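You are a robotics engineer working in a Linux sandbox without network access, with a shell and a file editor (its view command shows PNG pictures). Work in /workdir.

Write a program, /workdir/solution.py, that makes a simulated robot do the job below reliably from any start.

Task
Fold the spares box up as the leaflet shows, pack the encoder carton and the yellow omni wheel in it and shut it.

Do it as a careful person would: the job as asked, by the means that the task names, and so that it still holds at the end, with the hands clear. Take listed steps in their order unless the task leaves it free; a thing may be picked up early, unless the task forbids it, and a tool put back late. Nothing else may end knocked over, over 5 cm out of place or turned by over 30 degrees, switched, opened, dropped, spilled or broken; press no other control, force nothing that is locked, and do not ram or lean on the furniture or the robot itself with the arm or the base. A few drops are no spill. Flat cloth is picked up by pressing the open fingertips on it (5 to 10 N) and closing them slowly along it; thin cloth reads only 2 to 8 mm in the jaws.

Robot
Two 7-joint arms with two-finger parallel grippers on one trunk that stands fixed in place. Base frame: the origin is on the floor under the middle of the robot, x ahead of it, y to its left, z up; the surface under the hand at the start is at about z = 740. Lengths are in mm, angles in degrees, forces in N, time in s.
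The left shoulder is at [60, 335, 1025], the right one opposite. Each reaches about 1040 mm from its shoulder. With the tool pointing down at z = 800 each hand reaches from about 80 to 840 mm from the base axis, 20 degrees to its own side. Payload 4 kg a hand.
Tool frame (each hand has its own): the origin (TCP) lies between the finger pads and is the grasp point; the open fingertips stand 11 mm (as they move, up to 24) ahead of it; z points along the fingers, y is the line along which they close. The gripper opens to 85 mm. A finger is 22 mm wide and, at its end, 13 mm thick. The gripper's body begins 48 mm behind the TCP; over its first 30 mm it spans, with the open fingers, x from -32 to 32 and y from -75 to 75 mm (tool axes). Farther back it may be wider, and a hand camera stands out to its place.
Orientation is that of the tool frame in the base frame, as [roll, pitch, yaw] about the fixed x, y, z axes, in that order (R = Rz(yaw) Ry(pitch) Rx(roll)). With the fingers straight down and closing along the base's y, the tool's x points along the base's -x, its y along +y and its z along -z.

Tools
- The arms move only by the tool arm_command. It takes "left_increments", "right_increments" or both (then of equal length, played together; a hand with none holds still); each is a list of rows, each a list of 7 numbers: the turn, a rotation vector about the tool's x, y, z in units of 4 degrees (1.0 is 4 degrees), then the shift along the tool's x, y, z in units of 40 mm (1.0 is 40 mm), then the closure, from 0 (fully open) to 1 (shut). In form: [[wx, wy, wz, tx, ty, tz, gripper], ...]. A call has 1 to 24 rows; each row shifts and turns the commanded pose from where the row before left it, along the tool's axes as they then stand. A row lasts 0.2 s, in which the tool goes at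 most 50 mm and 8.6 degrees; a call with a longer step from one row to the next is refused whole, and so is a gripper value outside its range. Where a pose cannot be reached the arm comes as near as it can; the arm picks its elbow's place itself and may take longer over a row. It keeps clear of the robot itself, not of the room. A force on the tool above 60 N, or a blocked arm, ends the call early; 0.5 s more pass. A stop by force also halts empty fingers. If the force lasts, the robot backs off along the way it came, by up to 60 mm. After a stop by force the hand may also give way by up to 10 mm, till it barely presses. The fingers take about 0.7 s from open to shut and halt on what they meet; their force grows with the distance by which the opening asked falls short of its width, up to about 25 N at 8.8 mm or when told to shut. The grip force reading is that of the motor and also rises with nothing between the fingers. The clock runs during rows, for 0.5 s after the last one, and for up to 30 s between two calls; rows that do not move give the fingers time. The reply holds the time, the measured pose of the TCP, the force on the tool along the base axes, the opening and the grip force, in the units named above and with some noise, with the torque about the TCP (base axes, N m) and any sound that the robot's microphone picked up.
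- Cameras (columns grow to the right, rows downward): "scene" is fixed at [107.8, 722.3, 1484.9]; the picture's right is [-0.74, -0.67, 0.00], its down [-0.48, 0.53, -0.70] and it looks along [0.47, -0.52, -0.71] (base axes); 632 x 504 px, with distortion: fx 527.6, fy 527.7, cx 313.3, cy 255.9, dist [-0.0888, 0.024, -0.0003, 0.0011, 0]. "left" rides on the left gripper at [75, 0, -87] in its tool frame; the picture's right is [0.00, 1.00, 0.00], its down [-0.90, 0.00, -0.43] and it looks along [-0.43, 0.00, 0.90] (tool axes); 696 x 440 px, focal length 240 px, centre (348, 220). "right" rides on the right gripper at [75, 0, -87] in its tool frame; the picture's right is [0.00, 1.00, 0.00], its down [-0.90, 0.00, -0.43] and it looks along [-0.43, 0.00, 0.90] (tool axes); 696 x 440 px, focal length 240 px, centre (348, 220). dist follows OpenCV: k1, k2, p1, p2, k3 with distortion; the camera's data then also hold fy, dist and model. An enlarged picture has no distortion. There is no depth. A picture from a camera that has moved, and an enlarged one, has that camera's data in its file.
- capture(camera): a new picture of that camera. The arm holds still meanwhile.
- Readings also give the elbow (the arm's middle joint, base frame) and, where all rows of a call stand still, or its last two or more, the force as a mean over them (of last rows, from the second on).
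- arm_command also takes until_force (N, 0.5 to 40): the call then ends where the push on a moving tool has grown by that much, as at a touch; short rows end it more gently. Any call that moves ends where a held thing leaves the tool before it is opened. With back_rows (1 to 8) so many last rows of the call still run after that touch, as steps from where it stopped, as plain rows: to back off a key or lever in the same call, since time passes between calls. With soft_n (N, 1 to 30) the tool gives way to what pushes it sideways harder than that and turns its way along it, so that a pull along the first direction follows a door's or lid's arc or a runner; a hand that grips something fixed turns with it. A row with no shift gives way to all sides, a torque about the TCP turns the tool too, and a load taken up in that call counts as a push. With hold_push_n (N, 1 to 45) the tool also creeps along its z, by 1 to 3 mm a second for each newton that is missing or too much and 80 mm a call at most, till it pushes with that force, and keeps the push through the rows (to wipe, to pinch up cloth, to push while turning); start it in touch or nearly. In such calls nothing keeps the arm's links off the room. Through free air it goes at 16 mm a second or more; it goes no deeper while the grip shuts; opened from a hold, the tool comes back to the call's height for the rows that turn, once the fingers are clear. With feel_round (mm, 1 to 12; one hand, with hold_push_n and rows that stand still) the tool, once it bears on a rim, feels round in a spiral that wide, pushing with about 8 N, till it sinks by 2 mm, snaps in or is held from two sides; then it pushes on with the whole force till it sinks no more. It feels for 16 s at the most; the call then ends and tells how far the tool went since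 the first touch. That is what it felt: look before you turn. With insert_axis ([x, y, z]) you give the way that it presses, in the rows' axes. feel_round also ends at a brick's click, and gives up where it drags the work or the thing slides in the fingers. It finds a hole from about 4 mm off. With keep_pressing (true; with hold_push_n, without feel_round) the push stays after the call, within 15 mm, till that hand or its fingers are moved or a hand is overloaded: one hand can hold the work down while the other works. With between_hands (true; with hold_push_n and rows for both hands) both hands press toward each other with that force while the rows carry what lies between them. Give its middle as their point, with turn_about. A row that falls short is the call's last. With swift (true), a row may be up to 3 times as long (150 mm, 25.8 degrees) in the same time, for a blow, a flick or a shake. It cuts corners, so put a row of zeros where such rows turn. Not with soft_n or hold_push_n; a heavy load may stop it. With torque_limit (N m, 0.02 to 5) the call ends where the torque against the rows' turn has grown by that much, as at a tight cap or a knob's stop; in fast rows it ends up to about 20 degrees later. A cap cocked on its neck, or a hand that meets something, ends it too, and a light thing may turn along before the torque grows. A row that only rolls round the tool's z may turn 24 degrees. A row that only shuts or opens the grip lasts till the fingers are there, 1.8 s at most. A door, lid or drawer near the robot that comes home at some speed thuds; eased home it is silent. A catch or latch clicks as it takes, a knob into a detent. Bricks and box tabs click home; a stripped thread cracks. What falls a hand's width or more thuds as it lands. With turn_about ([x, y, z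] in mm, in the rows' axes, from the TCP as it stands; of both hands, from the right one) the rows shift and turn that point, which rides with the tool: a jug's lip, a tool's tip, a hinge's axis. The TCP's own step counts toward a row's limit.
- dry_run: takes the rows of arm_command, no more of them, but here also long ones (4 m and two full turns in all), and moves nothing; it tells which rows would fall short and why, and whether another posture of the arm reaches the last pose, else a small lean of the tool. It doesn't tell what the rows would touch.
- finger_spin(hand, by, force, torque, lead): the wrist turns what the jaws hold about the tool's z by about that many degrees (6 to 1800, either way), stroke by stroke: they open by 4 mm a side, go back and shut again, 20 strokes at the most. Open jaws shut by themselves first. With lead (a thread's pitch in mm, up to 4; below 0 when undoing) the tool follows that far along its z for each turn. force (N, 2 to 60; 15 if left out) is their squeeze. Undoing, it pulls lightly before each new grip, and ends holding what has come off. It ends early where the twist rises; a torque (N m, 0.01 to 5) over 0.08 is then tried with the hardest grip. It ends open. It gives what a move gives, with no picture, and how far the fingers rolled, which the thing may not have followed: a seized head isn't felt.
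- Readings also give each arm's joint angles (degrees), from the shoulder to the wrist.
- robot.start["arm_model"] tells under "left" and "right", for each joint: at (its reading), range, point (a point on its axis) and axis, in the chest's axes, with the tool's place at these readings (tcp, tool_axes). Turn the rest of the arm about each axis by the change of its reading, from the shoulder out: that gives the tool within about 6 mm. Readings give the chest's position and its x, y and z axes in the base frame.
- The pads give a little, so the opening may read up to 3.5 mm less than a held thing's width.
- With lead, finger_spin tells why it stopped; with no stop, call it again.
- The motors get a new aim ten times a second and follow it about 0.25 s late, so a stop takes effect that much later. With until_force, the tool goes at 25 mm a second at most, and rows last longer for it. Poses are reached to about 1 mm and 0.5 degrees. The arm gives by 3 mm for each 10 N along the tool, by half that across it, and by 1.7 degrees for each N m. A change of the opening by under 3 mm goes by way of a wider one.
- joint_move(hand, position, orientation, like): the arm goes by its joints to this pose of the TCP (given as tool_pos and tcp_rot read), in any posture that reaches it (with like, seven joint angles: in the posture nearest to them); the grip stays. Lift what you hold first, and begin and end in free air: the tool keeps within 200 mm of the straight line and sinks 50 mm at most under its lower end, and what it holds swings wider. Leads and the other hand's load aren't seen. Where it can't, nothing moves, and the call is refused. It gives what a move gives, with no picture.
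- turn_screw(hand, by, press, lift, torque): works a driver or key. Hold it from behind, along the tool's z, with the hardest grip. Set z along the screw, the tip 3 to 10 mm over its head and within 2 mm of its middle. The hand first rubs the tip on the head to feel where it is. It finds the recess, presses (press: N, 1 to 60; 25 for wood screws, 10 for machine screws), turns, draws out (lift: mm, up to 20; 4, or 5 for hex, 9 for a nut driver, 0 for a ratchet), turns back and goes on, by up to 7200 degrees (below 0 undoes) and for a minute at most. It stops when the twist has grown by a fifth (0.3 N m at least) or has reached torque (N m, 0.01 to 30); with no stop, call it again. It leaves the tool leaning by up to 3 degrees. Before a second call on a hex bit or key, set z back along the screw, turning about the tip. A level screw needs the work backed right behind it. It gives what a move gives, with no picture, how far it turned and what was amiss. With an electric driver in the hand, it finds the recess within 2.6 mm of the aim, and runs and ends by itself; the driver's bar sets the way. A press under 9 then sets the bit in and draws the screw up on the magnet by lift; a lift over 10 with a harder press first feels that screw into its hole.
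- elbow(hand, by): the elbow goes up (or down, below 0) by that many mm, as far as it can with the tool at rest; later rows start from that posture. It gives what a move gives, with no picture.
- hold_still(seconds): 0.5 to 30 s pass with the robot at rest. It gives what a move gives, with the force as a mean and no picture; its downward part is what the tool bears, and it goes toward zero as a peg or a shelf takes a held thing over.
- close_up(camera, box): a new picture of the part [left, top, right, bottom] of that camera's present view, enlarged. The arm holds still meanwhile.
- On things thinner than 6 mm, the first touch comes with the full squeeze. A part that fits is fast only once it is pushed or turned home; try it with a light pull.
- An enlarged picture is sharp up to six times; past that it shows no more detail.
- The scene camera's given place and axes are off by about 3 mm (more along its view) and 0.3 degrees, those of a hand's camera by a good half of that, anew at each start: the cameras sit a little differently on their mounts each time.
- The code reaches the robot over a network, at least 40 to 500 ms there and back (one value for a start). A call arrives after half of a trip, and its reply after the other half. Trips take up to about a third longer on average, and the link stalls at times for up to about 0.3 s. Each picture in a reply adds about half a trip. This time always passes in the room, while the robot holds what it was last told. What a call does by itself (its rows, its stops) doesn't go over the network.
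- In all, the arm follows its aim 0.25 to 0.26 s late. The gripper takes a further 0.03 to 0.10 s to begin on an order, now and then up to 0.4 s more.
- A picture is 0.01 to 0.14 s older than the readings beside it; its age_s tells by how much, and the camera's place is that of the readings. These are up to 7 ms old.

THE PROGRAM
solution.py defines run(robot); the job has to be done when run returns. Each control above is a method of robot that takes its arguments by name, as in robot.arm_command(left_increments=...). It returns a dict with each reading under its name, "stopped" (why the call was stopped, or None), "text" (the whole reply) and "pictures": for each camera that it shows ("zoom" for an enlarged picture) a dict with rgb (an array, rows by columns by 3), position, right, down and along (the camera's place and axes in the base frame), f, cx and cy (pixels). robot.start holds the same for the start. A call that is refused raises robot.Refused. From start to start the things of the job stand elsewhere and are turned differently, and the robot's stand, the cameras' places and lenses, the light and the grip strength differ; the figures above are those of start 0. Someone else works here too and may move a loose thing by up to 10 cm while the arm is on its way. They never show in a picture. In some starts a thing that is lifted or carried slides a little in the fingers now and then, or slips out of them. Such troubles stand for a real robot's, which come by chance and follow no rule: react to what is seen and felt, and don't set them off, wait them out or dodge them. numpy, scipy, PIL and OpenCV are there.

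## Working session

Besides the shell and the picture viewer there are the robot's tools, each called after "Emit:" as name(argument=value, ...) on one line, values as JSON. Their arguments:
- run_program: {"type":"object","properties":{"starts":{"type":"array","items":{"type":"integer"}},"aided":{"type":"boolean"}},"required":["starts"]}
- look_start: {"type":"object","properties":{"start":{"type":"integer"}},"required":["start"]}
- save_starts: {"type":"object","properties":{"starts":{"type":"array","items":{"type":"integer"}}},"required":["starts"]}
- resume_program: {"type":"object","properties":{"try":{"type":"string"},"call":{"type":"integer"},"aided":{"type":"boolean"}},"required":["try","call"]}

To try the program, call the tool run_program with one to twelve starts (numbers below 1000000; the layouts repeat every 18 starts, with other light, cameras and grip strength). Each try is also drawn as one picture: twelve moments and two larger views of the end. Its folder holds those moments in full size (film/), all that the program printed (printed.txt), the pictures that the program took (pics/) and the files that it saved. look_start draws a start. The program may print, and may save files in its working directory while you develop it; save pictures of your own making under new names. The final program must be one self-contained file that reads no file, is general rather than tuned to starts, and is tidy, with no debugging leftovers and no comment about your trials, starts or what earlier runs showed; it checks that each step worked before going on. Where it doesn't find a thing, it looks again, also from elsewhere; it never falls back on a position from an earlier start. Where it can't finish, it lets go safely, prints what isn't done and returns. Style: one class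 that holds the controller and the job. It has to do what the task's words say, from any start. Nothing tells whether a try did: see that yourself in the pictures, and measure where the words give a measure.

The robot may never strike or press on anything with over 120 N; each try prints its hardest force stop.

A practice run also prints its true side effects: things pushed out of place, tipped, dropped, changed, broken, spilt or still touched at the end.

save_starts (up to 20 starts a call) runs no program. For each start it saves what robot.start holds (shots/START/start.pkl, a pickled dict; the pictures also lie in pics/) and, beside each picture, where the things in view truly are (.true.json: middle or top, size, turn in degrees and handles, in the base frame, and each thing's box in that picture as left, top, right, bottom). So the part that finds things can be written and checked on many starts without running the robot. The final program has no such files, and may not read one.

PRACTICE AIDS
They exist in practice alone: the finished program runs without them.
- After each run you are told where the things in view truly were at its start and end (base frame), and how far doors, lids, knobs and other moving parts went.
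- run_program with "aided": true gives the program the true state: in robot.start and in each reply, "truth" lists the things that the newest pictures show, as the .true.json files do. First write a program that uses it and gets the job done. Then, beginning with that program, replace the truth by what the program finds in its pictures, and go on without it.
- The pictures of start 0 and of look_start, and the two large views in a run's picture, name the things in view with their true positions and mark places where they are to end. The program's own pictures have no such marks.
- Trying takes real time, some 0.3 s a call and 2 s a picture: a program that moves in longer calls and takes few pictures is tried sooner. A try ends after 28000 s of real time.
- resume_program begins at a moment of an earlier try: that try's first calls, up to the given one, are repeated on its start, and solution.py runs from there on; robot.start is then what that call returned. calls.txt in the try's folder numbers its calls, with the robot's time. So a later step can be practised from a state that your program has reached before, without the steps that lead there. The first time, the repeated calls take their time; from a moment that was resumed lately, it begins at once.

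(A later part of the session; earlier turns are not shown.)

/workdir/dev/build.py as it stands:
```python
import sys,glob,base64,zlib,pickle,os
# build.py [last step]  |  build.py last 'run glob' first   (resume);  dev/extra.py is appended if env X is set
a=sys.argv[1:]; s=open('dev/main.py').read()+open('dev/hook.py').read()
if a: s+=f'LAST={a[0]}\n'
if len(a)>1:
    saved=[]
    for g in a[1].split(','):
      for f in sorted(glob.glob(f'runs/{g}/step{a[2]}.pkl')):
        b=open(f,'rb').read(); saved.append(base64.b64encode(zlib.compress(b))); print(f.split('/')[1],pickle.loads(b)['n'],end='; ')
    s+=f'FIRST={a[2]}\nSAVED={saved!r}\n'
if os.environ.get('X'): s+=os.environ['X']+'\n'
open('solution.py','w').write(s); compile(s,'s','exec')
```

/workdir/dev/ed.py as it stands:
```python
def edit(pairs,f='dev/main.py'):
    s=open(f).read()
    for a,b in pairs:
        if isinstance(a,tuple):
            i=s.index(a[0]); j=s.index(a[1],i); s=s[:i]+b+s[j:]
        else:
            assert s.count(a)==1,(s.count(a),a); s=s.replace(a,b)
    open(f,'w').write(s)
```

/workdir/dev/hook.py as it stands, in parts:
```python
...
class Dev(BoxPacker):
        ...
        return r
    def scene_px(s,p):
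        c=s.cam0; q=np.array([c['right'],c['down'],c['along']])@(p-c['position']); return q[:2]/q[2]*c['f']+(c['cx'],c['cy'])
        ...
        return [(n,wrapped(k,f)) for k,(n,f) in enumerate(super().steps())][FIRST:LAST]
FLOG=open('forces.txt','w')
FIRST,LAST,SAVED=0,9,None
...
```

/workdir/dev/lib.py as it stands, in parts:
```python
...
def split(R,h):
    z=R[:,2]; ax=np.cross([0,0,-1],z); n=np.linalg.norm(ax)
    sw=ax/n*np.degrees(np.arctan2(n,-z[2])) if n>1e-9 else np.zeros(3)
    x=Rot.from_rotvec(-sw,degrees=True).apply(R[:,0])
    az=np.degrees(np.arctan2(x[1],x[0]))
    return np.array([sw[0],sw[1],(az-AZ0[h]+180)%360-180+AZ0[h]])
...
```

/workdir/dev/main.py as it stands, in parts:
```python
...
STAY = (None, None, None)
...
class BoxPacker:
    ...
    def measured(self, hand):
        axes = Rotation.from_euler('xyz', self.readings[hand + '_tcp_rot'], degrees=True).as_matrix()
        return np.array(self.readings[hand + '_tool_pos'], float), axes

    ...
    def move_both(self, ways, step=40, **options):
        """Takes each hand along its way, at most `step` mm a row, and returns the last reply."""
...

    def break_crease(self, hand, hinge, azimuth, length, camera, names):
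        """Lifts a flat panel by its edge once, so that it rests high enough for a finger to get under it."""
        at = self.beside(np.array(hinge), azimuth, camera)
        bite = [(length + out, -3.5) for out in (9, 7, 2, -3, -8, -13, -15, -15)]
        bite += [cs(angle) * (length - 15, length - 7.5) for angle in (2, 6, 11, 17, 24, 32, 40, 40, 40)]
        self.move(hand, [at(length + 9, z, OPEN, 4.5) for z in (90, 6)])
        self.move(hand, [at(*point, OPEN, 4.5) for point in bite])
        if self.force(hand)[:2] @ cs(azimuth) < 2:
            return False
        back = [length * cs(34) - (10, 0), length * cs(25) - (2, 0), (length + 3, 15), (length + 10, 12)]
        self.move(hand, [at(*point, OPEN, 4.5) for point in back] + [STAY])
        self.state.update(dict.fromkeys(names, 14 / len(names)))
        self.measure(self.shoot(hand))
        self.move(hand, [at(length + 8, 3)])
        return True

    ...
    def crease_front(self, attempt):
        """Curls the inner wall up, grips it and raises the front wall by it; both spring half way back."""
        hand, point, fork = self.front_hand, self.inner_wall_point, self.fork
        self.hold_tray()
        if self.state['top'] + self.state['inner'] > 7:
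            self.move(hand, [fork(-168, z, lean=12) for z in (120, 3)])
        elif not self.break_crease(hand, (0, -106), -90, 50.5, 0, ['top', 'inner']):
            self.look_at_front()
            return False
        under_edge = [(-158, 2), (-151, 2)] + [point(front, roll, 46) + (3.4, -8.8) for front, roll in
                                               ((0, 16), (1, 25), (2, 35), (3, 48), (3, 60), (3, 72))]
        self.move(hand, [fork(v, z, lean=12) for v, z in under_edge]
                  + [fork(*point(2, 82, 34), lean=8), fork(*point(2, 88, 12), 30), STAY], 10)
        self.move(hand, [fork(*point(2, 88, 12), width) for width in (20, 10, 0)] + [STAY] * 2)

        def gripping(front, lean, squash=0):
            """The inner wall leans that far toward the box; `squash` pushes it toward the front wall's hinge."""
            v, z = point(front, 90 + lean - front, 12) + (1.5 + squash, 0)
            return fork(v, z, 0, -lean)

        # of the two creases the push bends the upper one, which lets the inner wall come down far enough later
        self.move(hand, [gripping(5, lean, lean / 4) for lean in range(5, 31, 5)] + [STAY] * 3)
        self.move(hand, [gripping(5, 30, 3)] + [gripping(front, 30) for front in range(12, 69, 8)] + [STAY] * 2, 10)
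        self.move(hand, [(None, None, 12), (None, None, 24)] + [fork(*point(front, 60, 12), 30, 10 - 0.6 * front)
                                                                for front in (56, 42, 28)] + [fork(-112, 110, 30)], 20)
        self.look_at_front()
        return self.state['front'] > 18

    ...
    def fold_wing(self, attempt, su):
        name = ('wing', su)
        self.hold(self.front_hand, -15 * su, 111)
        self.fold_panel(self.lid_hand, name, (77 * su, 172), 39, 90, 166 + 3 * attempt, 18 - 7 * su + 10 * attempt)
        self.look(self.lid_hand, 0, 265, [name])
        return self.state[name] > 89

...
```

Emit:
resume_program(try="054_start0", call=209, aided=true)

```text
start 0: the program ran to its end; ended at 538 s after 44 calls; force stops 0; side effects: none; picture: runs/056_start0/film.png
truly, at the start (base frame, mm): spares box middle [445.0, 248.0, 741.0], turned -153.0 degrees; encoder carton middle [499.0, 479.0, 749.0], turned -24.0 degrees; spares box inside top [446.0, 246.0, 743.0], turned -153.0 degrees; yellow omni wheel middle [499.0, -100.0, 748.0], turned -42.0 degrees; spares box right lid wing middle [434.0, 64.0, 741.0], turned to 0.0 degrees (shut 90.0, open 0.0); spares box right back ear middle [388.0, 129.0, 741.0], turned to 0.0 degrees (shut 90.0, open 0.0); spares box left front ear middle [501.0, 369.0, 741.0], turned to -0.0 degrees (shut 90.0, open 0.0); spares box lid middle [516.0, 110.0, 741.0], turned to -0.0 degrees (shut 90.0, open 0.0); spares box lid flap middle [549.0, 47.0, 741.0], turned to 0.0 degrees (shut 90.0, open 0.0); spares box right side middle [352.0, 200.0, 741.0], turned to -0.0 degrees (shut 90.0, open 0.0); spares box back wall middle [482.0, 176.0, 741.0], turned to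 -0.0 degrees (shut 90.0, open 0.0); spares box inner wall middle [384.0, 367.0, 741.0], turned to 0.0 degrees (shut 90.0, open 0.0); spares box wall top middle [396.0, 343.0, 741.0], turned to -0.0 degrees (shut 90.0, open 0.0); spares box left side middle [539.0, 296.0, 741.0], turned to -0.0 degrees (shut 90.0, open 0.0); orange ball middle [488.0, -210.0, 765.0], turned 71.0 degrees; spares box front wall middle [408.0, 319.0, 741.0], turned to -0.0 degrees (shut 90.0, open 0.0)
truly, at the end (base frame, mm): spares box middle [491.0, 42.0, 741.0], turned 1.0 degrees; encoder carton middle [499.0, 479.0, 749.0], turned -24.0 degrees; spares box inside top [491.0, 44.0, 743.0], turned 1.0 degrees; yellow omni wheel middle [620.0, -187.0, 748.0], turned -42.0 degrees; spares box lid flap middle [487.0, 268.0, 742.0], turned to 0.0 degrees (shut 90.0, open 0.0); orange ball middle [488.0, -210.0, 765.0], turned 71.0 degrees; ball dish middle [488.0, -210.0, 749.0], turned -112.0 degrees; spares box left lid wing middle [394.0, 198.0, 742.0], turned to 0.0 degrees (shut 90.0, open 0.0); spares box lid middle [488.0, 197.0, 742.0], turned to -0.1 degrees (shut 90.0, open 0.0); spares box right lid wing middle [582.0, 202.0, 742.0], turned to 0.1 degrees (shut 90.0, open 0.0); spares box left back ear middle [396.0, 117.0, 765.0], turned to -29.3 degrees (shut 90.0, open 0.0); spares box back wall middle [490.0, 122.0, 742.0], turned to 0.1 degrees (shut 90.0, open 0.0); spares box right back ear middle [578.0, 123.0, 764.0], turned to -11.9 degrees (shut 90.0, open 0.0)
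truly, parts that move: spares box right lid wing turns from 90 (shut) to 0 (open) degrees: 0 at the start, 0 to 0.1 on the way, 0.1 at the end; spares box right back ear turns from 90 (shut) to 0 (open) degrees: 0 at the start, -27.9 to 0.2 on the way, -11.9 at the end; spares box left front ear turns from 90 (shut) to 0 (open) degrees: -0 at the start, -58.2 to 162.5 on the way, 89.1 at the end; spares box lid turns from 90 (shut) to 0 (open) degrees: -0 at the start, -0.2 to -0 on the way, -0.1 at the end; spares box lid flap turns from 90 (shut) to 0 (open) degrees: 0 at the start, 0 to 0 on the way, 0 at the end; spares box right side turns from 90 (shut) to 0 (open) degrees: -0 at the start, -0.1 to 146.6 on the way, 85.7 at the end; spares box back wall turns from 90 (shut) to 0 (open) degrees: -0 at the start, -0 to 2.1 on the way, 0.1 at the end; spares box inner wall turns from 90 (shut) to 0 (open) degrees: 0 at the start, 0 to 33.2 on the way, 15 at the end
The box is folded, packed and shut.
```

```bash
cd /workdir && cat > /tmp/e.py <<'E'
import sys; sys.path.insert(0,'dev')
from ed import edit
edit([
("((0, 16), (1, 25), (2, 35), (3, 48), (3, 60), (3, 72))]","((1, 16), (3, 25), (5, 35), (7, 46), (8, 57), (8, 68))]"),
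("166 + 3 * attempt, 18 - 7 * su + 10 * attempt)","166 + 3 * attempt, 16 - 6 * su + 10 * attempt)"),
])
edit([
("    def scene_px(s,p):","""    def move_both(s,ways,step=40,**k):
        r=super().move_both(ways,step,**k)
        for h in ways:
            p,R=s.measured(h); a=s.aim[h]
            print(s.n,h,_tb.extract_stack()[-3].name,int(ways[h][-1] is STAY),*np.round(p-a[0],2),*np.round(Rotation.from_matrix(R@a[1].T).as_rotvec(degrees=True),2),round(float(np.linalg.norm(r[h+'_wrist_force'])),1),file=ELOG,flush=True)
        return r
    def take_aim(s,h,width=None):
        if h in s.aim: print(s.n,h,'SYNC',0,*np.round(s.measured(h)[0]-s.aim[h][0],2),0,0,0,0,file=ELOG,flush=True)
        super().take_aim(h,width)
    def shoot(s,h):
        v=super().shoot(h); p,R=s.measured(h); a=s.aim[h]
        print(s.n,h,'SHOT',0,*np.round(p-a[0],2),*np.round(Rotation.from_matrix(R@a[1].T).as_rotvec(degrees=True),2),0,file=ELOG,flush=True); return v
    def scene_px(s,p):"""),
("FLOG=open(","ELOG=open('errors.txt','w'); FLOG=open("),
],'dev/hook.py')
E
python3 /tmp/e.py && python3 dev/build.py
```

```text
(no output)
```

Emit:
run_program(starts=[7,8,9,10,11,12,13,14], aided=true)

```text
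start 7: the program ran to its end; ended at 669 s after 278 calls; force stops 0; side effects: none; picture: runs/057_start7/film.png
truly, at the start (base frame, mm): spares box middle [655.0, 59.0, 741.0], turned 56.0 degrees; encoder carton middle [481.0, 332.0, 749.0], turned -78.0 degrees; spares box inside top [654.0, 60.0, 743.0], turned 56.0 degrees; yellow omni wheel middle [442.0, -59.0, 748.0], turned -113.0 degrees; spares box right lid wing middle [577.0, 225.0, 741.0], turned to 0.0 degrees (shut 90.0, open 0.0); spares box right back ear middle [648.0, 190.0, 741.0], turned to 0.0 degrees (shut 90.0, open 0.0); spares box lid flap middle [468.0, 185.0, 741.0], turned to 0.0 degrees (shut 90.0, open 0.0); spares box lid middle [527.0, 145.0, 741.0], turned to -0.0 degrees (shut 90.0, open 0.0); spares box back wall middle [589.0, 104.0, 741.0], turned to -0.0 degrees (shut 90.0, open 0.0); spares box right side middle [714.0, 146.0, 741.0], turned to -0.0 degrees (shut 90.0, open 0.0); spares box left lid wing middle [472.0, 69.0, 741.0], turned to 0.0 degrees (shut 90.0, open 0.0); spares box left back ear middle [531.0, 16.0, 741.0], turned to 0.0 degrees (shut 90.0, open 0.0); spares box left side middle [597.0, -28.0, 741.0], turned to -0.0 degrees (shut 90.0, open 0.0); orange ball middle [631.0, -234.0, 765.0], turned 126.0 degrees; spares box right front ear middle [782.0, 100.0, 741.0], turned to -0.0 degrees (shut 90.0, open 0.0); spares box left front ear middle [665.0, -74.0, 741.0], turned to -0.0 degrees (shut 90.0, open 0.0)
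truly, at the end (base frame, mm): spares box middle [478.0, -27.0, 741.0], turned -3.0 degrees; encoder carton middle [529.0, -29.0, 752.0], turned -93.0 degrees; spares box inside top [478.0, -25.0, 743.0], turned -3.0 degrees; yellow omni wheel middle [457.0, -22.0, 751.0], turned -116.0 degrees; ball dish middle [631.0, -234.0, 749.0], turned -57.0 degrees; spares box wall top middle [475.0, -81.0, 789.0], turned to 82.3 degrees (shut 90.0, open 0.0); spares box front wall middle [475.0, -84.0, 765.0], turned to 89.4 degrees (shut 90.0, open 0.0)
truly, parts that move: spares box right lid wing turns from 90 (shut) to 0 (open) degrees: 0 at the start, 0 to 168.8 on the way, 93.5 at the end; spares box right back ear turns from 90 (shut) to 0 (open) degrees: 0 at the start, -28.7 to 156.1 on the way, 89.4 at the end; spares box lid flap turns from 90 (shut) to 0 (open) degrees: 0 at the start, 0 to 107.4 on the way, 85.9 at the end; spares box lid turns from 90 (shut) to 0 (open) degrees: -0 at the start, -0.5 to 93.8 on the way, 93.8 at the end; spares box back wall turns from 90 (shut) to 0 (open) degrees: -0 at the start, -0.2 to 90.5 on the way, 87.4 at the end; spares box right side turns from 90 (shut) to 0 (open) degrees: -0 at the start, -0 to 147 on the way, 89.3 at the end; spares box left lid wing turns from 90 (shut) to 0 (open) degrees: 0 at the start, 0 to 165.8 on the way, 96.3 at the end; spares box left back ear turns from 90 (shut) to 0 (open) degrees: 0 at the start, -50.8 to 158.9 on the way, 89.4 at the end
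The box is folded, packed and shut.

start 8: the program ran to its end; ended at 698 s after 287 calls; force stops 0; side effects: none; picture: runs/057_start8/film.png
truly, at the start (base frame, mm): spares box middle [518.0, -120.0, 741.0], turned -106.0 degrees; encoder carton middle [397.0, 139.0, 749.0], turned -121.0 degrees; spares box inside top [520.0, -120.0, 743.0], turned -106.0 degrees; yellow omni wheel middle [491.0, -352.0, 748.0], turned -141.0 degrees; spares box left front ear middle [469.0, 4.0, 741.0], turned to -0.0 degrees (shut 90.0, open 0.0); spares box left side middle [548.0, -19.0, 741.0], turned to -0.0 degrees (shut 90.0, open 0.0); spares box right side middle [489.0, -221.0, 741.0], turned to -0.0 degrees (shut 90.0, open 0.0); spares box wall top middle [416.0, -89.0, 741.0], turned to -0.0 degrees (shut 90.0, open 0.0); spares box front wall middle [441.0, -97.0, 741.0], turned to -0.0 degrees (shut 90.0, open 0.0); spares box right front ear middle [410.0, -197.0, 741.0], turned to -0.0 degrees (shut 90.0, open 0.0); spares box inner wall middle [390.0, -82.0, 741.0], turned to 0.0 degrees (shut 90.0, open 0.0); spares box right back ear middle [565.0, -243.0, 741.0], turned to 0.0 degrees (shut 90.0, open 0.0); spares box left back ear middle [624.0, -42.0, 741.0], turned to 0.0 degrees (shut 90.0, open 0.0); spares box right lid wing middle [643.0, -254.0, 741.0], turned to 0.0 degrees (shut 90.0, open 0.0); spares box back wall middle [595.0, -142.0, 741.0], turned to -0.0 degrees (shut 90.0, open 0.0); spares box lid middle [667.0, -164.0, 741.0], turned to -0.0 degrees (shut 90.0, open 0.0)
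truly, at the end (base frame, mm): spares box middle [499.0, -10.0, 741.0], turned -180.0 degrees; orange ball middle [662.0, -477.0, 765.0], turned 131.0 degrees; ball dish middle [662.0, -477.0, 749.0], turned -52.0 degrees
truly, parts that move: spares box left front ear turns from 90 (shut) to 0 (open) degrees: -0 at the start, -24.1 to 152.9 on the way, 89.6 at the end; spares box left side turns from 90 (shut) to 0 (open) degrees: -0 at the start, -0 to 144.8 on the way, 89.6 at the end; spares box right side turns from 90 (shut) to 0 (open) degrees: -0 at the start, -0 to 151.9 on the way, 89.6 at the end; spares box wall top turns from 90 (shut) to 0 (open) degrees: -0 at the start, -0 to 98.4 on the way, 80.2 at the end; spares box front wall turns from 90 (shut) to 0 (open) degrees: -0 at the start, -0.1 to 90.6 on the way, 89.5 at the end; spares box right front ear turns from 90 (shut) to 0 (open) degrees: -0 at the start, -49.1 to 158.4 on the way, 89.6 at the end; spares box inner wall turns from 90 (shut) to 0 (open) degrees: 0 at the start, 0 to 107.3 on the way, 98.8 at the end; spares box right back ear turns from 90 (shut) to 0 (open) degrees: 0 at the start, -49 to 157 on the way, 89.4 at the end
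The box is folded, packed and shut.

start 9: the program ran to its end; ended at 556 s after 260 calls; force stops 0; side effects: none; picture: runs/057_start9/film.png
truly, at the start (base frame, mm): spares box middle [458.0, 42.0, 741.0], turned 43.0 degrees; encoder carton middle [577.0, 261.0, 749.0], turned 116.0 degrees; spares box inside top [457.0, 43.0, 743.0], turned 43.0 degrees; yellow omni wheel middle [354.0, -183.0, 748.0], turned 53.0 degrees; spares box left front ear middle [439.0, -90.0, 741.0], turned to -0.0 degrees (shut 90.0, open 0.0); spares box inner wall middle [550.0, -55.0, 741.0], turned to -0.0 degrees (shut 90.0, open 0.0); spares box wall top middle [532.0, -36.0, 741.0], turned to -0.0 degrees (shut 90.0, open 0.0); orange ball middle [548.0, -386.0, 765.0], turned 115.0 degrees; spares box front wall middle [514.0, -16.0, 741.0], turned to -0.0 degrees (shut 90.0, open 0.0); spares box right lid wing middle [418.0, 221.0, 741.0], turned to 0.0 degrees (shut 90.0, open 0.0); spares box right back ear middle [480.0, 172.0, 741.0], turned to 0.0 degrees (shut 90.0, open 0.0); ball dish middle [548.0, -386.0, 749.0], turned -68.0 degrees; spares box left side middle [382.0, -30.0, 741.0], turned to -0.0 degrees (shut 90.0, open 0.0); spares box right side middle [535.0, 114.0, 741.0], turned to -0.0 degrees (shut 90.0, open 0.0); spares box lid middle [352.0, 155.0, 741.0], turned to -0.0 degrees (shut 90.0, open 0.0); spares box back wall middle [403.0, 100.0, 741.0], turned to -0.0 degrees (shut 90.0, open 0.0)
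truly, at the end (base frame, mm): spares box middle [478.0, -25.0, 741.0], turned -1.0 degrees; encoder carton middle [530.0, -25.0, 752.0], turned 89.0 degrees; spares box inside top [478.0, -23.0, 743.0], turned -1.0 degrees; yellow omni wheel middle [459.0, -22.0, 751.0], turned 53.0 degrees; orange ball middle [548.0, -386.0, 765.0], turned 115.0 degrees; ball dish middle [548.0, -386.0, 749.0], turned -68.0 degrees; spares box wall top middle [477.0, -78.0, 789.0], turned to 80.8 degrees (shut 90.0, open 0.0); spares box front wall middle [477.0, -82.0, 765.0], turned to 89.5 degrees (shut 90.0, open 0.0)
truly, parts that move: spares box left front ear turns from 90 (shut) to 0 (open) degrees: -0 at the start, -33.4 to 155.6 on the way, 89.6 at the end; spares box inner wall turns from 90 (shut) to 0 (open) degrees: -0 at the start, -0 to 104.1 on the way, 98.2 at the end; spares box wall top turns from 90 (shut) to 0 (open) degrees: -0 at the start, -0 to 97.6 on the way, 80.8 at the end; spares box front wall turns from 90 (shut) to 0 (open) degrees: -0 at the start, -0.2 to 90.7 on the way, 89.5 at the end; spares box right lid wing turns from 90 (shut) to 0 (open) degrees: 0 at the start, 0 to 167 on the way, 91.6 at the end; spares box right back ear turns from 90 (shut) to 0 (open) degrees: 0 at the start, -27.9 to 156.1 on the way, 89.4 at the end; spares box left side turns from 90 (shut) to 0 (open) degrees: -0 at the start, -0 to 148 on the way, 89.4 at the end; spares box right side turns from 90 (shut) to 0 (open) degrees: -0 at the start, -0 to 146.7 on the way, 89.4 at the end
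The box is folded, packed and shut.

start 10: the program ran to its end; ended at 395 s after 168 calls; force stops 0; side effects: none; picture: runs/057_start10/film.png
truly, at the start (base frame, mm): spares box middle [478.0, 19.0, 741.0], turned -165.0 degrees; encoder carton middle [619.0, 439.0, 749.0], turned 108.0 degrees; spares box inside top [478.0, 17.0, 743.0], turned -165.0 degrees; yellow omni wheel middle [452.0, -339.0, 748.0], turned -55.0 degrees; spares box lid flap middle [535.0, -200.0, 741.0], turned to 0.0 degrees (shut 90.0, open 0.0); spares box lid middle [517.0, -132.0, 741.0], turned to -0.0 degrees (shut 90.0, open 0.0); spares box right lid wing middle [427.0, -158.0, 741.0], turned to 0.0 degrees (shut 90.0, open 0.0); spares box inner wall middle [444.0, 148.0, 741.0], turned to 0.0 degrees (shut 90.0, open 0.0); spares box left lid wing middle [608.0, -111.0, 741.0], turned to 0.0 degrees (shut 90.0, open 0.0); spares box wall top middle [451.0, 122.0, 741.0], turned to -0.0 degrees (shut 90.0, open 0.0); spares box back wall middle [498.0, -59.0, 741.0], turned to -0.0 degrees (shut 90.0, open 0.0); orange ball middle [630.0, -300.0, 765.0], turned 102.0 degrees; spares box left front ear middle [559.0, 125.0, 741.0], turned to -0.0 degrees (shut 90.0, open 0.0); spares box front wall middle [458.0, 96.0, 741.0], turned to -0.0 degrees (shut 90.0, open 0.0); spares box right back ear middle [396.0, -85.0, 741.0], turned to 0.0 degrees (shut 90.0, open 0.0); ball dish middle [630.0, -300.0, 749.0], turned -81.0 degrees
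truly, at the end (base frame, mm): spares box middle [492.0, 0.0, 741.0], turned -179.0 degrees; encoder carton middle [619.0, 439.0, 749.0], turned 108.0 degrees; spares box inside top [492.0, -1.0, 743.0], turned -179.0 degrees; yellow omni wheel middle [452.0, -339.0, 748.0], turned -55.0 degrees; orange ball middle [630.0, -300.0, 765.0], turned 102.0 degrees; spares box lid flap middle [495.0, -225.0, 742.0], turned to -0.0 degrees (shut 90.0, open 0.0); ball dish middle [630.0, -300.0, 749.0], turned -81.0 degrees; spares box right lid wing middle [400.0, -159.0, 742.0], turned to 0.0 degrees (shut 90.0, open 0.0); spares box lid middle [494.0, -155.0, 742.0], turned to -0.0 degrees (shut 90.0, open 0.0); spares box left lid wing middle [588.0, -156.0, 742.0], turned to 0.0 degrees (shut 90.0, open 0.0); spares box wall top middle [491.0, 88.0, 781.0], turned to 9.3 degrees (shut 90.0, open 0.0); spares box inner wall middle [491.0, 74.0, 802.0], turned to 70.9 degrees (shut 90.0, open 0.0)
truly, parts that move: spares box lid flap turns from 90 (shut) to 0 (open) degrees: 0 at the start, 0 to 0 on the way, -0 at the end; spares box lid turns from 90 (shut) to 0 (open) degrees: -0 at the start, -0.6 to -0 on the way, -0 at the end; spares box right lid wing turns from 90 (shut) to 0 (open) degrees: 0 at the start, 0 to 0 on the way, 0 at the end; spares box inner wall turns from 90 (shut) to 0 (open) degrees: 0 at the start, 0 to 121.3 on the way, 70.9 at the end; spares box left lid wing turns from 90 (shut) to 0 (open) degrees: 0 at the start, 0 to 0 on the way, 0 at the end; spares box wall top turns from 90 (shut) to 0 (open) degrees: -0 at the start, -0 to 27.9 on the way, 9.3 at the end; spares box back wall turns from 90 (shut) to 0 (open) degrees: -0 at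 the start, -0.1 to 5.7 on the way, 0 at the end; spares box left front ear turns from 90 (shut) to 0 (open) degrees: -0 at the start, -25.1 to 153.7 on the way, 83.5 at the end
Stopped: it does not stay as it should. Not done: locking the front wall, folding the wings and the flap, raising the back wall, packing the carton, packing the wheel, shutting the box.

start 11: the program ran to its end; ended at 607 s after 278 calls; force stops 0; side effects: none; picture: runs/057_start11/film.png
truly, at the start (base frame, mm): spares box middle [634.0, -141.0, 741.0], turned 171.0 degrees; encoder carton middle [490.0, 129.0, 749.0], turned 128.0 degrees; spares box inside top [634.0, -143.0, 743.0], turned 171.0 degrees; yellow omni wheel middle [428.0, -453.0, 748.0], turned -144.0 degrees; orange ball middle [565.0, -462.0, 765.0], turned 126.0 degrees; ball dish middle [565.0, -462.0, 749.0], turned -57.0 degrees; spares box lid flap middle [598.0, -364.0, 741.0], turned to 0.0 degrees (shut 90.0, open 0.0); spares box right lid wing middle [517.0, -282.0, 741.0], turned to 0.0 degrees (shut 90.0, open 0.0); spares box lid middle [610.0, -295.0, 741.0], turned to -0.0 degrees (shut 90.0, open 0.0); spares box right front ear middle [544.0, -43.0, 741.0], turned to -0.0 degrees (shut 90.0, open 0.0); spares box inner wall middle [656.0, -9.0, 741.0], turned to 0.0 degrees (shut 90.0, open 0.0); spares box wall top middle [651.0, -36.0, 741.0], turned to -0.0 degrees (shut 90.0, open 0.0); spares box right back ear middle [518.0, -203.0, 741.0], turned to 0.0 degrees (shut 90.0, open 0.0); spares box front wall middle [647.0, -62.0, 741.0], turned to -0.0 degrees (shut 90.0, open 0.0); spares box right side middle [531.0, -125.0, 741.0], turned to -0.0 degrees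 (shut 90.0, open 0.0); spares box back wall middle [622.0, -221.0, 741.0], turned to -0.0 degrees (shut 90.0, open 0.0)
truly, at the end (base frame, mm): orange ball middle [565.0, -462.0, 765.0], turned 126.0 degrees; ball dish middle [565.0, -462.0, 749.0], turned -57.0 degrees
truly, parts that move: spares box lid flap turns from 90 (shut) to 0 (open) degrees: 0 at the start, 0 to 110.6 on the way, 85.8 at the end; spares box right lid wing turns from 90 (shut) to 0 (open) degrees: 0 at the start, 0 to 162.8 on the way, 94.3 at the end; spares box lid turns from 90 (shut) to 0 (open) degrees: -0 at the start, -0.6 to 93.8 on the way, 93.8 at the end; spares box right front ear turns from 90 (shut) to 0 (open) degrees: -0 at the start, -64.6 to 160.1 on the way, 89.6 at the end; spares box inner wall turns from 90 (shut) to 0 (open) degrees: 0 at the start, 0 to 110.1 on the way, 98.7 at the end; spares box wall top turns from 90 (shut) to 0 (open) degrees: -0 at the start, -0 to 98.4 on the way, 80.3 at the end; spares box right back ear turns from 90 (shut) to 0 (open) degrees: 0 at the start, -64.6 to 159.2 on the way, 89.4 at the end; spares box front wall turns from 90 (shut) to 0 (open) degrees: -0 at the start, -0.1 to 90.5 on the way, 89.5 at the end
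The box is folded, packed and shut.

start 12: the program ran to its end; ended at 518 s after 238 calls; force stops 0; side effects: none; picture: runs/057_start12/film.png
truly, at the start (base frame, mm): spares box middle [390.0, -86.0, 741.0], turned -3.0 degrees; encoder carton middle [376.0, 287.0, 749.0], turned 90.0 degrees; spares box inside top [390.0, -84.0, 743.0], turned -3.0 degrees; yellow omni wheel middle [382.0, -317.0, 748.0], turned 135.0 degrees; orange ball middle [497.0, -328.0, 765.0], turned 92.0 degrees; spares box right lid wing middle [492.0, 67.0, 741.0], turned to 0.0 degrees (shut 90.0, open 0.0); spares box right front ear middle [491.0, -173.0, 741.0], turned to -0.0 degrees (shut 90.0, open 0.0); spares box right back ear middle [499.0, -11.0, 741.0], turned to 0.0 degrees (shut 90.0, open 0.0); ball dish middle [497.0, -328.0, 749.0], turned -91.0 degrees; spares box inner wall middle [383.0, -219.0, 741.0], turned to 0.0 degrees (shut 90.0, open 0.0); spares box wall top middle [384.0, -193.0, 741.0], turned to -0.0 degrees (shut 90.0, open 0.0); spares box lid middle [398.0, 69.0, 741.0], turned to -0.0 degrees (shut 90.0, open 0.0); spares box front wall middle [386.0, -166.0, 741.0], turned to -0.0 degrees (shut 90.0, open 0.0); spares box lid flap middle [401.0, 140.0, 741.0], turned to 0.0 degrees (shut 90.0, open 0.0); spares box right side middle [495.0, -91.0, 741.0], turned to -0.0 degrees (shut 90.0, open 0.0); spares box back wall middle [394.0, -5.0, 741.0], turned to -0.0 degrees (shut 90.0, open 0.0)
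truly, at the end (base frame, mm): spares box middle [472.0, -30.0, 741.0], turned -1.0 degrees; encoder carton middle [523.0, -31.0, 752.0], turned 88.0 degrees; spares box inside top [472.0, -29.0, 743.0], turned -1.0 degrees; yellow omni wheel middle [450.0, -27.0, 751.0], turned 89.0 degrees; orange ball middle [497.0, -328.0, 765.0], turned 92.0 degrees; ball dish middle [497.0, -328.0, 749.0], turned -91.0 degrees; spares box wall top middle [470.0, -84.0, 789.0], turned to 81.3 degrees (shut 90.0, open 0.0); spares box front wall middle [470.0, -87.0, 765.0], turned to 89.4 degrees (shut 90.0, open 0.0); spares box inner wall middle [471.0, -80.0, 766.0], turned to 97.7 degrees (shut 90.0, open 0.0)
truly, parts that move: spares box right lid wing turns from 90 (shut) to 0 (open) degrees: 0 at the start, 0 to 164.6 on the way, 90.7 at the end; spares box right front ear turns from 90 (shut) to 0 (open) degrees: -0 at the start, -26.3 to 154.4 on the way, 89.6 at the end; spares box right back ear turns from 90 (shut) to 0 (open) degrees: 0 at the start, -26.3 to 159.4 on the way, 89.3 at the end; spares box inner wall turns from 90 (shut) to 0 (open) degrees: 0 at the start, 0 to 107.3 on the way, 97.7 at the end; spares box wall top turns from 90 (shut) to 0 (open) degrees: -0 at the start, -0 to 98.5 on the way, 81.3 at the end; spares box lid turns from 90 (shut) to 0 (open) degrees: -0 at the start, -0.2 to 93.7 on the way, 93.7 at the end; spares box front wall turns from 90 (shut) to 0 (open) degrees: -0 at the start, -0.1 to 90.6 on the way, 89.4 at the end; spares box lid flap turns from 90 (shut) to 0 (open) degrees: 0 at the start, 0 to 109.7 on the way, 85.9 at the end
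The box is folded, packed and shut.

start 13: the program ran to its end; ended at 566 s after 251 calls; force stops 0; side effects: none; picture: runs/057_start13/film.png
truly, at the start (base frame, mm): spares box middle [492.0, 23.0, 741.0], turned -33.0 degrees; encoder carton middle [304.0, 183.0, 749.0], turned -110.0 degrees; spares box inside top [493.0, 25.0, 743.0], turned -33.0 degrees; yellow omni wheel middle [310.0, -202.0, 748.0], turned -61.0 degrees; spares box left lid wing middle [500.0, 207.0, 741.0], turned to 0.0 degrees (shut 90.0, open 0.0); spares box left back ear middle [448.0, 147.0, 741.0], turned to 0.0 degrees (shut 90.0, open 0.0); orange ball middle [539.0, -219.0, 765.0], turned 56.0 degrees; spares box lid middle [578.0, 153.0, 741.0], turned to -0.0 degrees (shut 90.0, open 0.0); spares box lid flap middle [616.0, 212.0, 741.0], turned to 0.0 degrees (shut 90.0, open 0.0); spares box inner wall middle [419.0, -88.0, 741.0], turned to 0.0 degrees (shut 90.0, open 0.0); spares box wall top middle [434.0, -66.0, 741.0], turned to -0.0 degrees (shut 90.0, open 0.0); ball dish middle [539.0, -219.0, 749.0], turned -127.0 degrees; spares box front wall middle [448.0, -44.0, 741.0], turned to -0.0 degrees (shut 90.0, open 0.0); spares box right front ear middle [535.0, -103.0, 741.0], turned to -0.0 degrees (shut 90.0, open 0.0); spares box back wall middle [536.0, 90.0, 741.0], turned to -0.0 degrees (shut 90.0, open 0.0); spares box left side middle [404.0, 81.0, 741.0], turned to -0.0 degrees (shut 90.0, open 0.0)
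truly, at the end (base frame, mm): spares box middle [509.0, 30.0, 741.0], turned -5.0 degrees; encoder carton middle [560.0, 24.0, 752.0], turned -95.0 degrees; spares box inside top [509.0, 32.0, 743.0], turned -5.0 degrees; orange ball middle [539.0, -219.0, 765.0], turned 56.0 degrees; ball dish middle [539.0, -219.0, 749.0], turned -127.0 degrees; spares box left back ear middle [459.0, 88.0, 765.0], turned to 89.4 degrees (shut 90.0, open 0.0); spares box back wall middle [514.0, 87.0, 765.0], turned to 87.4 degrees (shut 90.0, open 0.0)
truly, parts that move: spares box left lid wing turns from 90 (shut) to 0 (open) degrees: 0 at the start, 0 to 165.9 on the way, 96 at the end; spares box left back ear turns from 90 (shut) to 0 (open) degrees: 0 at the start, -47.8 to 155.4 on the way, 89.4 at the end; spares box lid turns from 90 (shut) to 0 (open) degrees: -0 at the start, -0.3 to 93.9 on the way, 93.9 at the end; spares box lid flap turns from 90 (shut) to 0 (open) degrees: 0 at the start, 0 to 109.4 on the way, 85.8 at the end; spares box inner wall turns from 90 (shut) to 0 (open) degrees: 0 at the start, 0 to 108.8 on the way, 97.9 at the end; spares box wall top turns from 90 (shut) to 0 (open) degrees: -0 at the start, -0 to 98.4 on the way, 81.1 at the end; spares box front wall turns from 90 (shut) to 0 (open) degrees: -0 at the start, -0.1 to 90.6 on the way, 89.4 at the end; spares box right front ear turns from 90 (shut) to 0 (open) degrees: -0 at the start, -27.9 to 155.3 on the way, 89.6 at the end
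The box is folded, packed and shut.

start 14: the program ran to its end; ended at 591 s after 268 calls; force stops 0; side effects: none; picture: runs/057_start14/film.png
truly, at the start (base frame, mm): spares box middle [403.0, -97.0, 741.0], turned 48.0 degrees; encoder carton middle [552.0, 135.0, 749.0], turned 69.0 degrees; spares box inside top [402.0, -96.0, 743.0], turned 48.0 degrees; yellow omni wheel middle [342.0, -320.0, 748.0], turned -135.0 degrees; spares box right back ear middle [414.0, 34.0, 741.0], turned to 0.0 degrees (shut 90.0, open 0.0); spares box right side middle [474.0, -19.0, 741.0], turned to -0.0 degrees (shut 90.0, open 0.0); spares box right lid wing middle [348.0, 78.0, 741.0], turned to 0.0 degrees (shut 90.0, open 0.0); leaflet middle [800.0, 31.0, 873.0], turned -86.0 degrees; spares box right front ear middle [535.0, -74.0, 741.0], turned to -0.0 degrees (shut 90.0, open 0.0); orange ball middle [669.0, -292.0, 765.0], turned 64.0 degrees; spares box back wall middle [344.0, -44.0, 741.0], turned to -0.0 degrees (shut 90.0, open 0.0); spares box left front ear middle [395.0, -230.0, 741.0], turned to -0.0 degrees (shut 90.0, open 0.0); spares box lid middle [288.0, 6.0, 741.0], turned to -0.0 degrees (shut 90.0, open 0.0); ball dish middle [669.0, -292.0, 749.0], turned -119.0 degrees; spares box inner wall middle [503.0, -186.0, 741.0], turned to -0.0 degrees (shut 90.0, open 0.0); spares box wall top middle [483.0, -169.0, 741.0], turned to -0.0 degrees (shut 90.0, open 0.0)
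truly, at the end (base frame, mm): spares box middle [482.0, -22.0, 741.0], turned -1.0 degrees; encoder carton middle [533.0, -20.0, 752.0], turned 90.0 degrees; spares box inside top [482.0, -20.0, 743.0], turned -1.0 degrees; yellow omni wheel middle [462.0, -18.0, 751.0], turned -136.0 degrees; orange ball middle [669.0, -292.0, 765.0], turned 64.0 degrees; ball dish middle [669.0, -292.0, 749.0], turned -119.0 degrees; spares box wall top middle [482.0, -75.0, 789.0], turned to 80.8 degrees (shut 90.0, open 0.0); spares box front wall middle [482.0, -78.0, 765.0], turned to 89.5 degrees (shut 90.0, open 0.0)
truly, parts that move: spares box right back ear turns from 90 (shut) to 0 (open) degrees: 0 at the start, -27.9 to 157.9 on the way, 89.5 at the end; spares box right side turns from 90 (shut) to 0 (open) degrees: -0 at the start, -0 to 146.6 on the way, 89.3 at the end; spares box right lid wing turns from 90 (shut) to 0 (open) degrees: 0 at the start, 0 to 168.6 on the way, 93 at the end; spares box right front ear turns from 90 (shut) to 0 (open) degrees: -0 at the start, -27.9 to 155.3 on the way, 89.6 at the end; spares box back wall turns from 90 (shut) to 0 (open) degrees: -0 at the start, -0.2 to 90.5 on the way, 87.4 at the end; spares box left front ear turns from 90 (shut) to 0 (open) degrees: -0 at the start, -56.3 to 157.5 on the way, 89.6 at the end; spares box lid turns from 90 (shut) to 0 (open) degrees: -0 at the start, -0.3 to 93.7 on the way, 93.7 at the end; spares box inner wall turns from 90 (shut) to 0 (open) degrees: -0 at the start, -0 to 109.4 on the way, 98.2 at the end
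The box is folded, packed and shut.
```

```bash
cd /workdir && python3 dev/sum.py; grep -A12 "step 3" runs/057_start10/log.txt | cut -c1-170;  grep -E "crease_front|break_cr|close_front" runs/057_start10/forces.txt | tail -16; awk '$1>=118 && $1<=140' runs/057_start10/errors.txt
```

```text
## 057_start7 The box is folded, packed and shut.
    cal [473.7 -21.6 87.9] 111s S-=89/89 S+=88/86 E+-=83/85 E--=85/87 E++=88/86 E-+=89/87 front=26/30 top=31 inner=32/9 front=46/90 top=64/70 inner=40/109 
    RETRY lock_front () 1
    W+=95/94 W-=98/97 flap=49/48 back=34/36 lid=5/1 e(23.1,1.) e(50.9,1.5) o(-20.6,5.6) 
    274 shut True 90 {'back': 87.4, 'lid': 93.8, 'flap': 85.9}
   
## 057_start8 The box is folded, packed and shut.
    cal [491.2 -11.5 269.3] 132s S-=89/89 S+=86/85 E+-=82/84 E--=86/88 E++=88/85 E-+=89/86 front=26/30 top=33 inner=28/10 front=75/51 top=26/45 inner=18/49 
    RETRY lock_front () 1
    W+=96/95 W-=99/98 flap=47/48 back=37/37 lid=1/1 e(21.8,0.4) e(50.4,2.) o(-21.7,-1.7) 
    283 shut True 90 {'back': 87.5, 'lid': 94.8, 'flap': 84.9}
   
## 057_start9 The box is folded, packed and shut.
    cal [471.1 -18.9 90. ] 96s S-=87/86 S-=76/86 S+=87/86 E+-=83/84 E--=83/84 E++=88/87 E-+=86/84 front=23/28 top=35 inner=32/14 W+=93/92 W-=98/97 flap=48/48 back=34/36 lid=3/1 e(23.8,1.4) e(51.5,0.4) o(-19.,3.3) 
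    256 shut True 89 {'back': 87.4, 'lid': 93.8, 'flap': 85.9}
   
## 057_start10 Stopped: it does not stay as it should. Not done: locking the front wa
    cal [488.7 -1.9 270. ] 65s S-=89/88 S+=86/85 E+-=82/84 E--=84/86 E++=86/84 E-+=87/85 front=26/30 top=29 inner=32/47 front=16/51 top=64/10 inner=55/66 
    RETRY lock_front () 1
    front=19/52 top=70/10 inner=51/69 
    RETRY lock_front () 2
    front=20/52 top=70/10 inner=52/70 
    RETRY lock_front () 3
    front=18/52 top=70/9 inner=55/71
## 057_start11 The box is folded, packed and shut.
    cal [491.8 -4.5 270.1] 93s S-=91/91 S-=83/91 S+=87/85 E+-=83/85 E--=85/87 E++=87/84 E-+=89/87 front=28/32 top=31 inner=30/9 ERR@127[ 0.7 -3.1  0.4] front=17/51 top=65/26 inner=50/47 
    RETRY lock_front () 1
    W+=93/92 W-=96/95 flap=47/48 back=35/36 lid=2/1 e(21.8,-0.8) e(49.1,0.1) o(-18.9,2.5) 
    274 shut True 91 {'back': 87.4, 'lid': 93.8, 'flap': 85.8}
   
## 057_start12 The box is folded, packed and shut.
    cal [455.8 -22.6 89.9] 63s S-=88/87 S+=86/85 E+-=83/84 E--=84/85 E++=89/87 E-+=87/85 front=25/28 top=32 inner=26/5 W+=92/91 W-=97/96 flap=48/47 back=34/36 lid=3/1 e(22.1,2.4) e(50.7,3.) o(-22.4,4.1) 
    234 shut True 90 {'back': 87.4, 'lid': 93.7, 'flap': 85.9}
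   
## 057_start13 The box is folded, packed and shut.
    cal [490.9 32.8 84.9] 84s S-=89/88 S+=86/85 E+-=84/85 E--=83/85 E++=88/86 E-+=86/85 front=26/30 top=34 inner=28/9 ERR@114[1.5 3.2 0.4] W+=92/91 W-=97/97 flap=50/48 back=35/36 lid=2/1 e(19.8,-0.3) e(50.5,-1.5) o(-22.,4.9) 
    247 shut True 92 {'back': 87.4, 'lid': 93.9, 'flap': 85.8}
   
## 057_start14 The box is folded, packed and shut.
    cal [469. -15.8 90.1] 103s S-=90/90 S+=87/86 E+-=86/87 E--=84/86 E++=87/86 E-+=85/85 front=29/34 top=26 inner=32/12 W+=95/93 W-=99/98 flap=48/47 back=35/36 lid=2/1 e(21.7,1.5) e(49.8,2.3) o(-19.9,5.1) 
    264 shut True 90 {'back': 87.4, 'lid': 93.7, 'flap': 86.0}
   
== step 3 fold_front from call 85
93 230s look 0.02 [494.3  -0.7 269.9] err [-0.7 -1.7 -0.1]
97 241s look 0.02 [494.1  -2.3 269.9] err [-0.9 -1.3 -0.1]
105 262s look 0.02 [494.8  -2.4 270.2] err [-0.2 -2.4  0.2] front=26/30 top=29 inner=32/47
119 292s look 0.03 [494.7   0.8 270.4] err [ 0.7 -2.2 -0.6] front=16/51 top=64/10 inner=55/66
RETRY lock_front () 1
133 320s look 0.03 [494.    2.  270.6] err [ 0.  -2.  -0.4] front=19/52 top=70/10 inner=51/69
RETRY lock_front () 2
147 349s look 0.02 [494.4   1.4 270.4] err [ 0.4 -1.6 -0.6] front=20/52 top=70/10 inner=52/70
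RETRY lock_front () 3
161 378s look 0.03 [494.4   1.9 270.5] err [ 0.4 -1.1 -0.5] front=18/52 top=70/9 inner=55/71
cpu 54.595192031
118 left look 0 -0.43 0.34 0.3 -0.1 -0.3 -0.0 0.7
118 left SYNC 0 -0.43 0.34 0.3 0 0 0 0
119 left SHOT 0 0.0 0.0 0.0 0.0 0.0 0.0 0
120 left close_front 0 -1.39 1.1 -2.88 0.1 0.3 -0.3 0.5
121 left close_front 1 0.21 1.6 -1.28 0.3 0.2 -0.3 1.8
122 left close_front 1 -0.45 1.32 -1.26 0.3 0.3 0.3 4.3
123 left close_front 1 1.15 1.22 2.74 0.3 -0.1 0.3 8.0
124 left close_front 1 1.15 2.42 1.69 0.4 0.1 0.1 8.2
125 left close_front 1 0.43 -5.58 -7.22 0.8 -0.1 0.4 16.9
126 left close_front 0 0.75 3.22 8.19 0.8 -0.3 0.21 17.6
127 left close_front 1 0.33 0.62 -1.42 0.0 0.2 0.0 3.6
128 left close_front 0 0.65 3.02 6.79 0.9 -0.0 0.2 15.9
129 left close_front 1 0.53 0.02 -2.02 0.0 0.1 0.1 2.8
130 left close_front 0 0.65 2.82 6.69 0.8 0.1 0.2 15.7
131 left close_front 0 1.75 -0.38 -0.3 0.1 0.2 -0.2 0.8
131 left SYNC 0 1.75 -0.38 -0.3 0 0 0 0
132 left look 0 -0.53 0.25 0.4 0.1 0.2 0.0 0.7
132 left SYNC 0 -0.53 0.25 0.4 0 0 0 0
133 left SHOT 0 0.0 0.0 0.0 0.0 0.0 0.0 0
134 left close_front 0 -0.29 -1.3 -0.38 0.2 -0.3 0.2 1.0
135 left close_front 1 -1.09 0.5 0.32 0.5 -0.3 0.4 4.9
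136 left close_front 1 -1.65 1.82 -0.56 0.2 0.0 0.4 5.0
137 left close_front 1 0.05 1.32 2.44 0.3 -0.5 0.4 8.9
138 left close_front 1 0.45 2.12 3.89 0.6 -0.6 0.41 10.4
139 left close_front 1 -0.17 -6.18 -6.22 0.4 -0.6 0.71 14.5
140 left close_front 0 -1.35 1.52 8.59 0.7 -0.5 0.51 19.6
```

```bash
cd /workdir && for s in 7 8 9 10 11 12 13 14; do echo "start $s"; grep -E "crease_front|break_cr|close_front|lock_fr" runs/057_start$s/forces.txt | awk '/crease_front/&&!f{f=1; print p3} f{print; if(++n>=20) exit} {p4=p3;p3=p2;p2=p1;p1=$0}' | cut -d' ' -f3- | sed 's/break_crease/b/; s/crease_front/c/; s/close_front/f/; s/lock_front/L/; s/hold.*//; s/ [lr] / /' | tr -s ' ' | tr '\n' '|'; echo; grep -E "crease_front|break_cr" runs/057_start$s/errors.txt | tail -7 | awk '{printf "(%s %s %s r%s) ",$5,$6,$7,$8}'; echo; done
```

```text
start 7

(-4.71 3.08 -1.05 r0.24) (1.08 0.24 -0.2 r-0.1) (0.82 0.4 0.34 r0.01) (-0.43 0.11 0.4 r0.01) (1.18 10.66 1.97 r1.4) (-0.08 0.71 0.5 r0.11) (-0.04 0.23 -0.66 r0.2) 
start 8

(-6.15 -1.59 -1.85 r-0.08) (-0.44 0.59 0.3 r0.2) (-0.76 0.46 -0.16 r0.1) (-1.17 -0.32 0.8 r0.1) (0.79 -10.01 2.87 r-1.1) (0.73 -1.42 0.9 r0.1) (1.03 -0.56 1.44 r-0.2) 
start 9

(-6.5 2.17 -0.65 r0.49) (0.81 0.15 0.8 r0.1) (-0.16 0.57 0.64 r0.1) (0.12 -0.27 -1.3 r-0.1) (0.84 9.53 0.97 r1.1) (-0.29 -0.47 0.7 r0.1) (-0.79 -0.07 0.64 r0.3) 
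start 10

(-0.03 -0.79 0.0 r0.1) (1.16 -1.61 0.24 r0.2) (1.36 2.79 2.91 r0.8) (1.13 2.49 2.11 r0.7) (1.38 8.39 0.46 r1.6) (1.53 2.81 3.29 r1.2) (-1.45 0.62 -0.3 r0.1) 
start 11

(-6.67 -1.82 -1.45 r-0.17) (-0.68 -1.02 0.6 r0.1) (-1.21 -1.54 0.94 r0.1) (0.92 0.96 1.0 r-0.0) (1.46 -11.13 1.57 r-1.5) (-1.56 0.26 -0.4 r-0.0) (-1.29 0.48 0.24 r-0.2) 
start 12

(-6.54 2.0 -1.85 r0.5) (0.37 0.28 -0.1 r0.1) (-1.08 -0.85 0.04 r0.2) (-0.8 1.89 1.0 r0.1) (1.08 9.48 2.57 r1.4) (0.37 0.19 0.8 r0.1) (-0.24 -1.1 1.44 r0.0) 
start 13

(-5.82 1.49 -1.75 r0.25) (-0.06 -0.68 0.4 r-0.0) (-0.74 -0.48 0.94 r-0.08) (0.54 1.49 0.8 r0.02) (2.86 9.69 1.37 r1.01) (-0.14 0.69 0.2 r-0.08) (0.58 0.49 0.14 r-0.1) 
start 14

(-7.32 3.66 -2.45 r0.48) (0.39 1.57 -0.9 r0.0) (0.5 1.01 -1.56 r-0.3) (-2.16 0.45 -1.1 r0.3) (-0.19 9.95 1.57 r1.6) (-1.06 -0.25 -0.1 r0.3) (-1.38 0.92 -0.46 r0.0) 
```

```bash
cd /workdir && python3 - <<'E'
import glob,numpy as np,collections
D=collections.defaultdict(list)
for f in glob.glob('runs/057_*/errors.txt'):
    prev={}
    for l in open(f):
        w=l.split(); h,fn,st=w[1],w[2],w[3]; e=np.array(w[4:10],float); F=float(w[10])
        if fn in('SYNC','SHOT'):
            if fn=='SYNC': prev[h]=None
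            continue
        if F<1.5 and np.abs(e[:3]).max()<8:
            D[fn,st].append(e)
            if prev.get(h) is not None: D['pair',''].append(np.r_[prev[h][:3],e[:3]])
            prev[h]=e
for k,v in D.items():
    v=np.array(v)
    if len(v)>12 and k[0]!='pair': print(k,len(v),np.round(v.mean(0),2),np.round(v.std(0),2))
p=np.array(D['pair','']); print([round(np.corrcoef(p[:,i],p[:,i+3])[0,1],2) for i in range(3)])
E
```

```text
('g', '0') 16 [-0.26  0.35  0.05 -0.02 -0.06  0.01] [0.74 0.51 0.57 0.08 0.05 0.06]
('lay_out', '0') 47 [ 0.11 -0.21  0.02 -0.03 -0.06 -0.06] [0.72 0.73 0.57 0.16 0.12 0.16]
('pick', '0') 56 [ 0.03 -0.41  0.09 -0.03  0.04 -0.  ] [1.2  1.01 0.8  0.12 0.1  0.21]
('pick', '1') 35 [ 0.17 -0.19  0.29 -0.01 -0.   -0.04] [1.03 0.8  0.63 0.14 0.11 0.2 ]
('carry', '0') 29 [-0.18 -0.16  0.04 -0.04 -0.04 -0.  ] [0.82 0.7  0.74 0.12 0.14 0.18]
('release', '1') 19 [-0.09 -0.07  0.01 -0.03 -0.04 -0.01] [0.64 0.47 0.62 0.11 0.12 0.17]
('release', '0') 18 [ 0.33 -0.08  0.03 -0.03 -0.09  0.02] [0.77 0.69 0.64 0.11 0.14 0.13]
('rise', '0') 131 [-0.66 -0.21 -1.22 -0.02  0.09 -0.  ] [1.44 1.3  2.43 0.22 0.24 0.15]
('stand_aside', '0') 55 [ 0.21  0.14 -0.31  0.01 -0.02 -0.02] [1.42 1.   1.42 0.21 0.16 0.19]
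('drag', '0') 15 [ 0.4   0.03 -0.54  0.02  0.14  0.03] [0.87 1.16 1.14 0.2  0.24 0.18]
('press', '0') 77 [ 0.28  0.21 -0.27 -0.03  0.14 -0.01] [1.33 1.24 1.45 0.19 0.16 0.2 ]
('calibrate', '0') 29 [ 0.01 -0.18 -0.19  0.03  0.07  0.  ] [1.29 0.79 1.45 0.21 0.16 0.18]
('break_crease', '0') 85 [-0.15 -0.07  0.22  0.01  0.04  0.01] [1.27 1.06 1.31 0.17 0.16 0.15]
('break_crease', '1') 44 [-0.14  0.05  0.11  0.03  0.03  0.01] [0.85 0.75 1.06 0.14 0.12 0.12]
('fold_panel', '0') 37 [-0.04 -0.33  0.02 -0.01 -0.03  0.01] [0.66 1.01 1.01 0.1  0.12 0.12]
('look', '0') 120 [ 0.06  0.05  0.02 -0.   -0.01 -0.02] [1.18 1.14 1.24 0.18 0.15 0.17]
('move_both', '0') 42 [-1.95 -0.33 -3.85 -0.04  0.33 -0.  ] [1.21 1.84 1.9  0.29 0.21 0.14]
('fold_ear', '0') 61 [-0.03  0.02 -0.03 -0.01  0.05 -0.05] [1.25 1.45 1.22 0.18 0.19 0.17]
('fold_ear', '1') 28 [-0.55 -0.07 -0.04 -0.06  0.08 -0.03] [0.9  1.01 0.98 0.21 0.19 0.21]
('square_sides', '0') 16 [-0.51  0.17 -0.66  0.07  0.03  0.  ] [1.13 1.13 1.54 0.15 0.15 0.17]
('close_front', '0') 18 [-0.03 -0.49  0.31  0.01  0.06 -0.06] [1.13 1.05 1.55 0.2  0.18 0.17]
('raise_back', '0') 19 [-0.28 -0.16  0.25  0.01  0.03 -0.04] [0.86 0.84 0.95 0.12 0.14 0.08]
('push_carton_aside', '0') 25 [ 0.03  0.07 -0.25 -0.04  0.08 -0.09] [1.25 0.88 1.05 0.12 0.1  0.17]
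('shut', '0') 46 [ 0.06  0.43 -0.46  0.05 -0.03 -0.  ] [1.06 1.11 1.09 0.17 0.12 0.17]
('lower_lid', '1') 69 [-0.14  0.19 -0.18  0.04 -0.07 -0.01] [0.88 1.03 0.76 0.15 0.12 0.16]
('lower_lid', '0') 14 [-0.24  0.23 -0.41 -0.03 -0.07 -0.03] [0.76 0.95 1.   0.16 0.16 0.16]
('draw_back', '0') 14 [ 0.01  0.04  0.11 -0.   -0.04  0.  ] [0.43 0.92 0.67 0.04 0.07 0.05]
[np.float64(0.64), np.float64(0.62), np.float64(0.77)]
```

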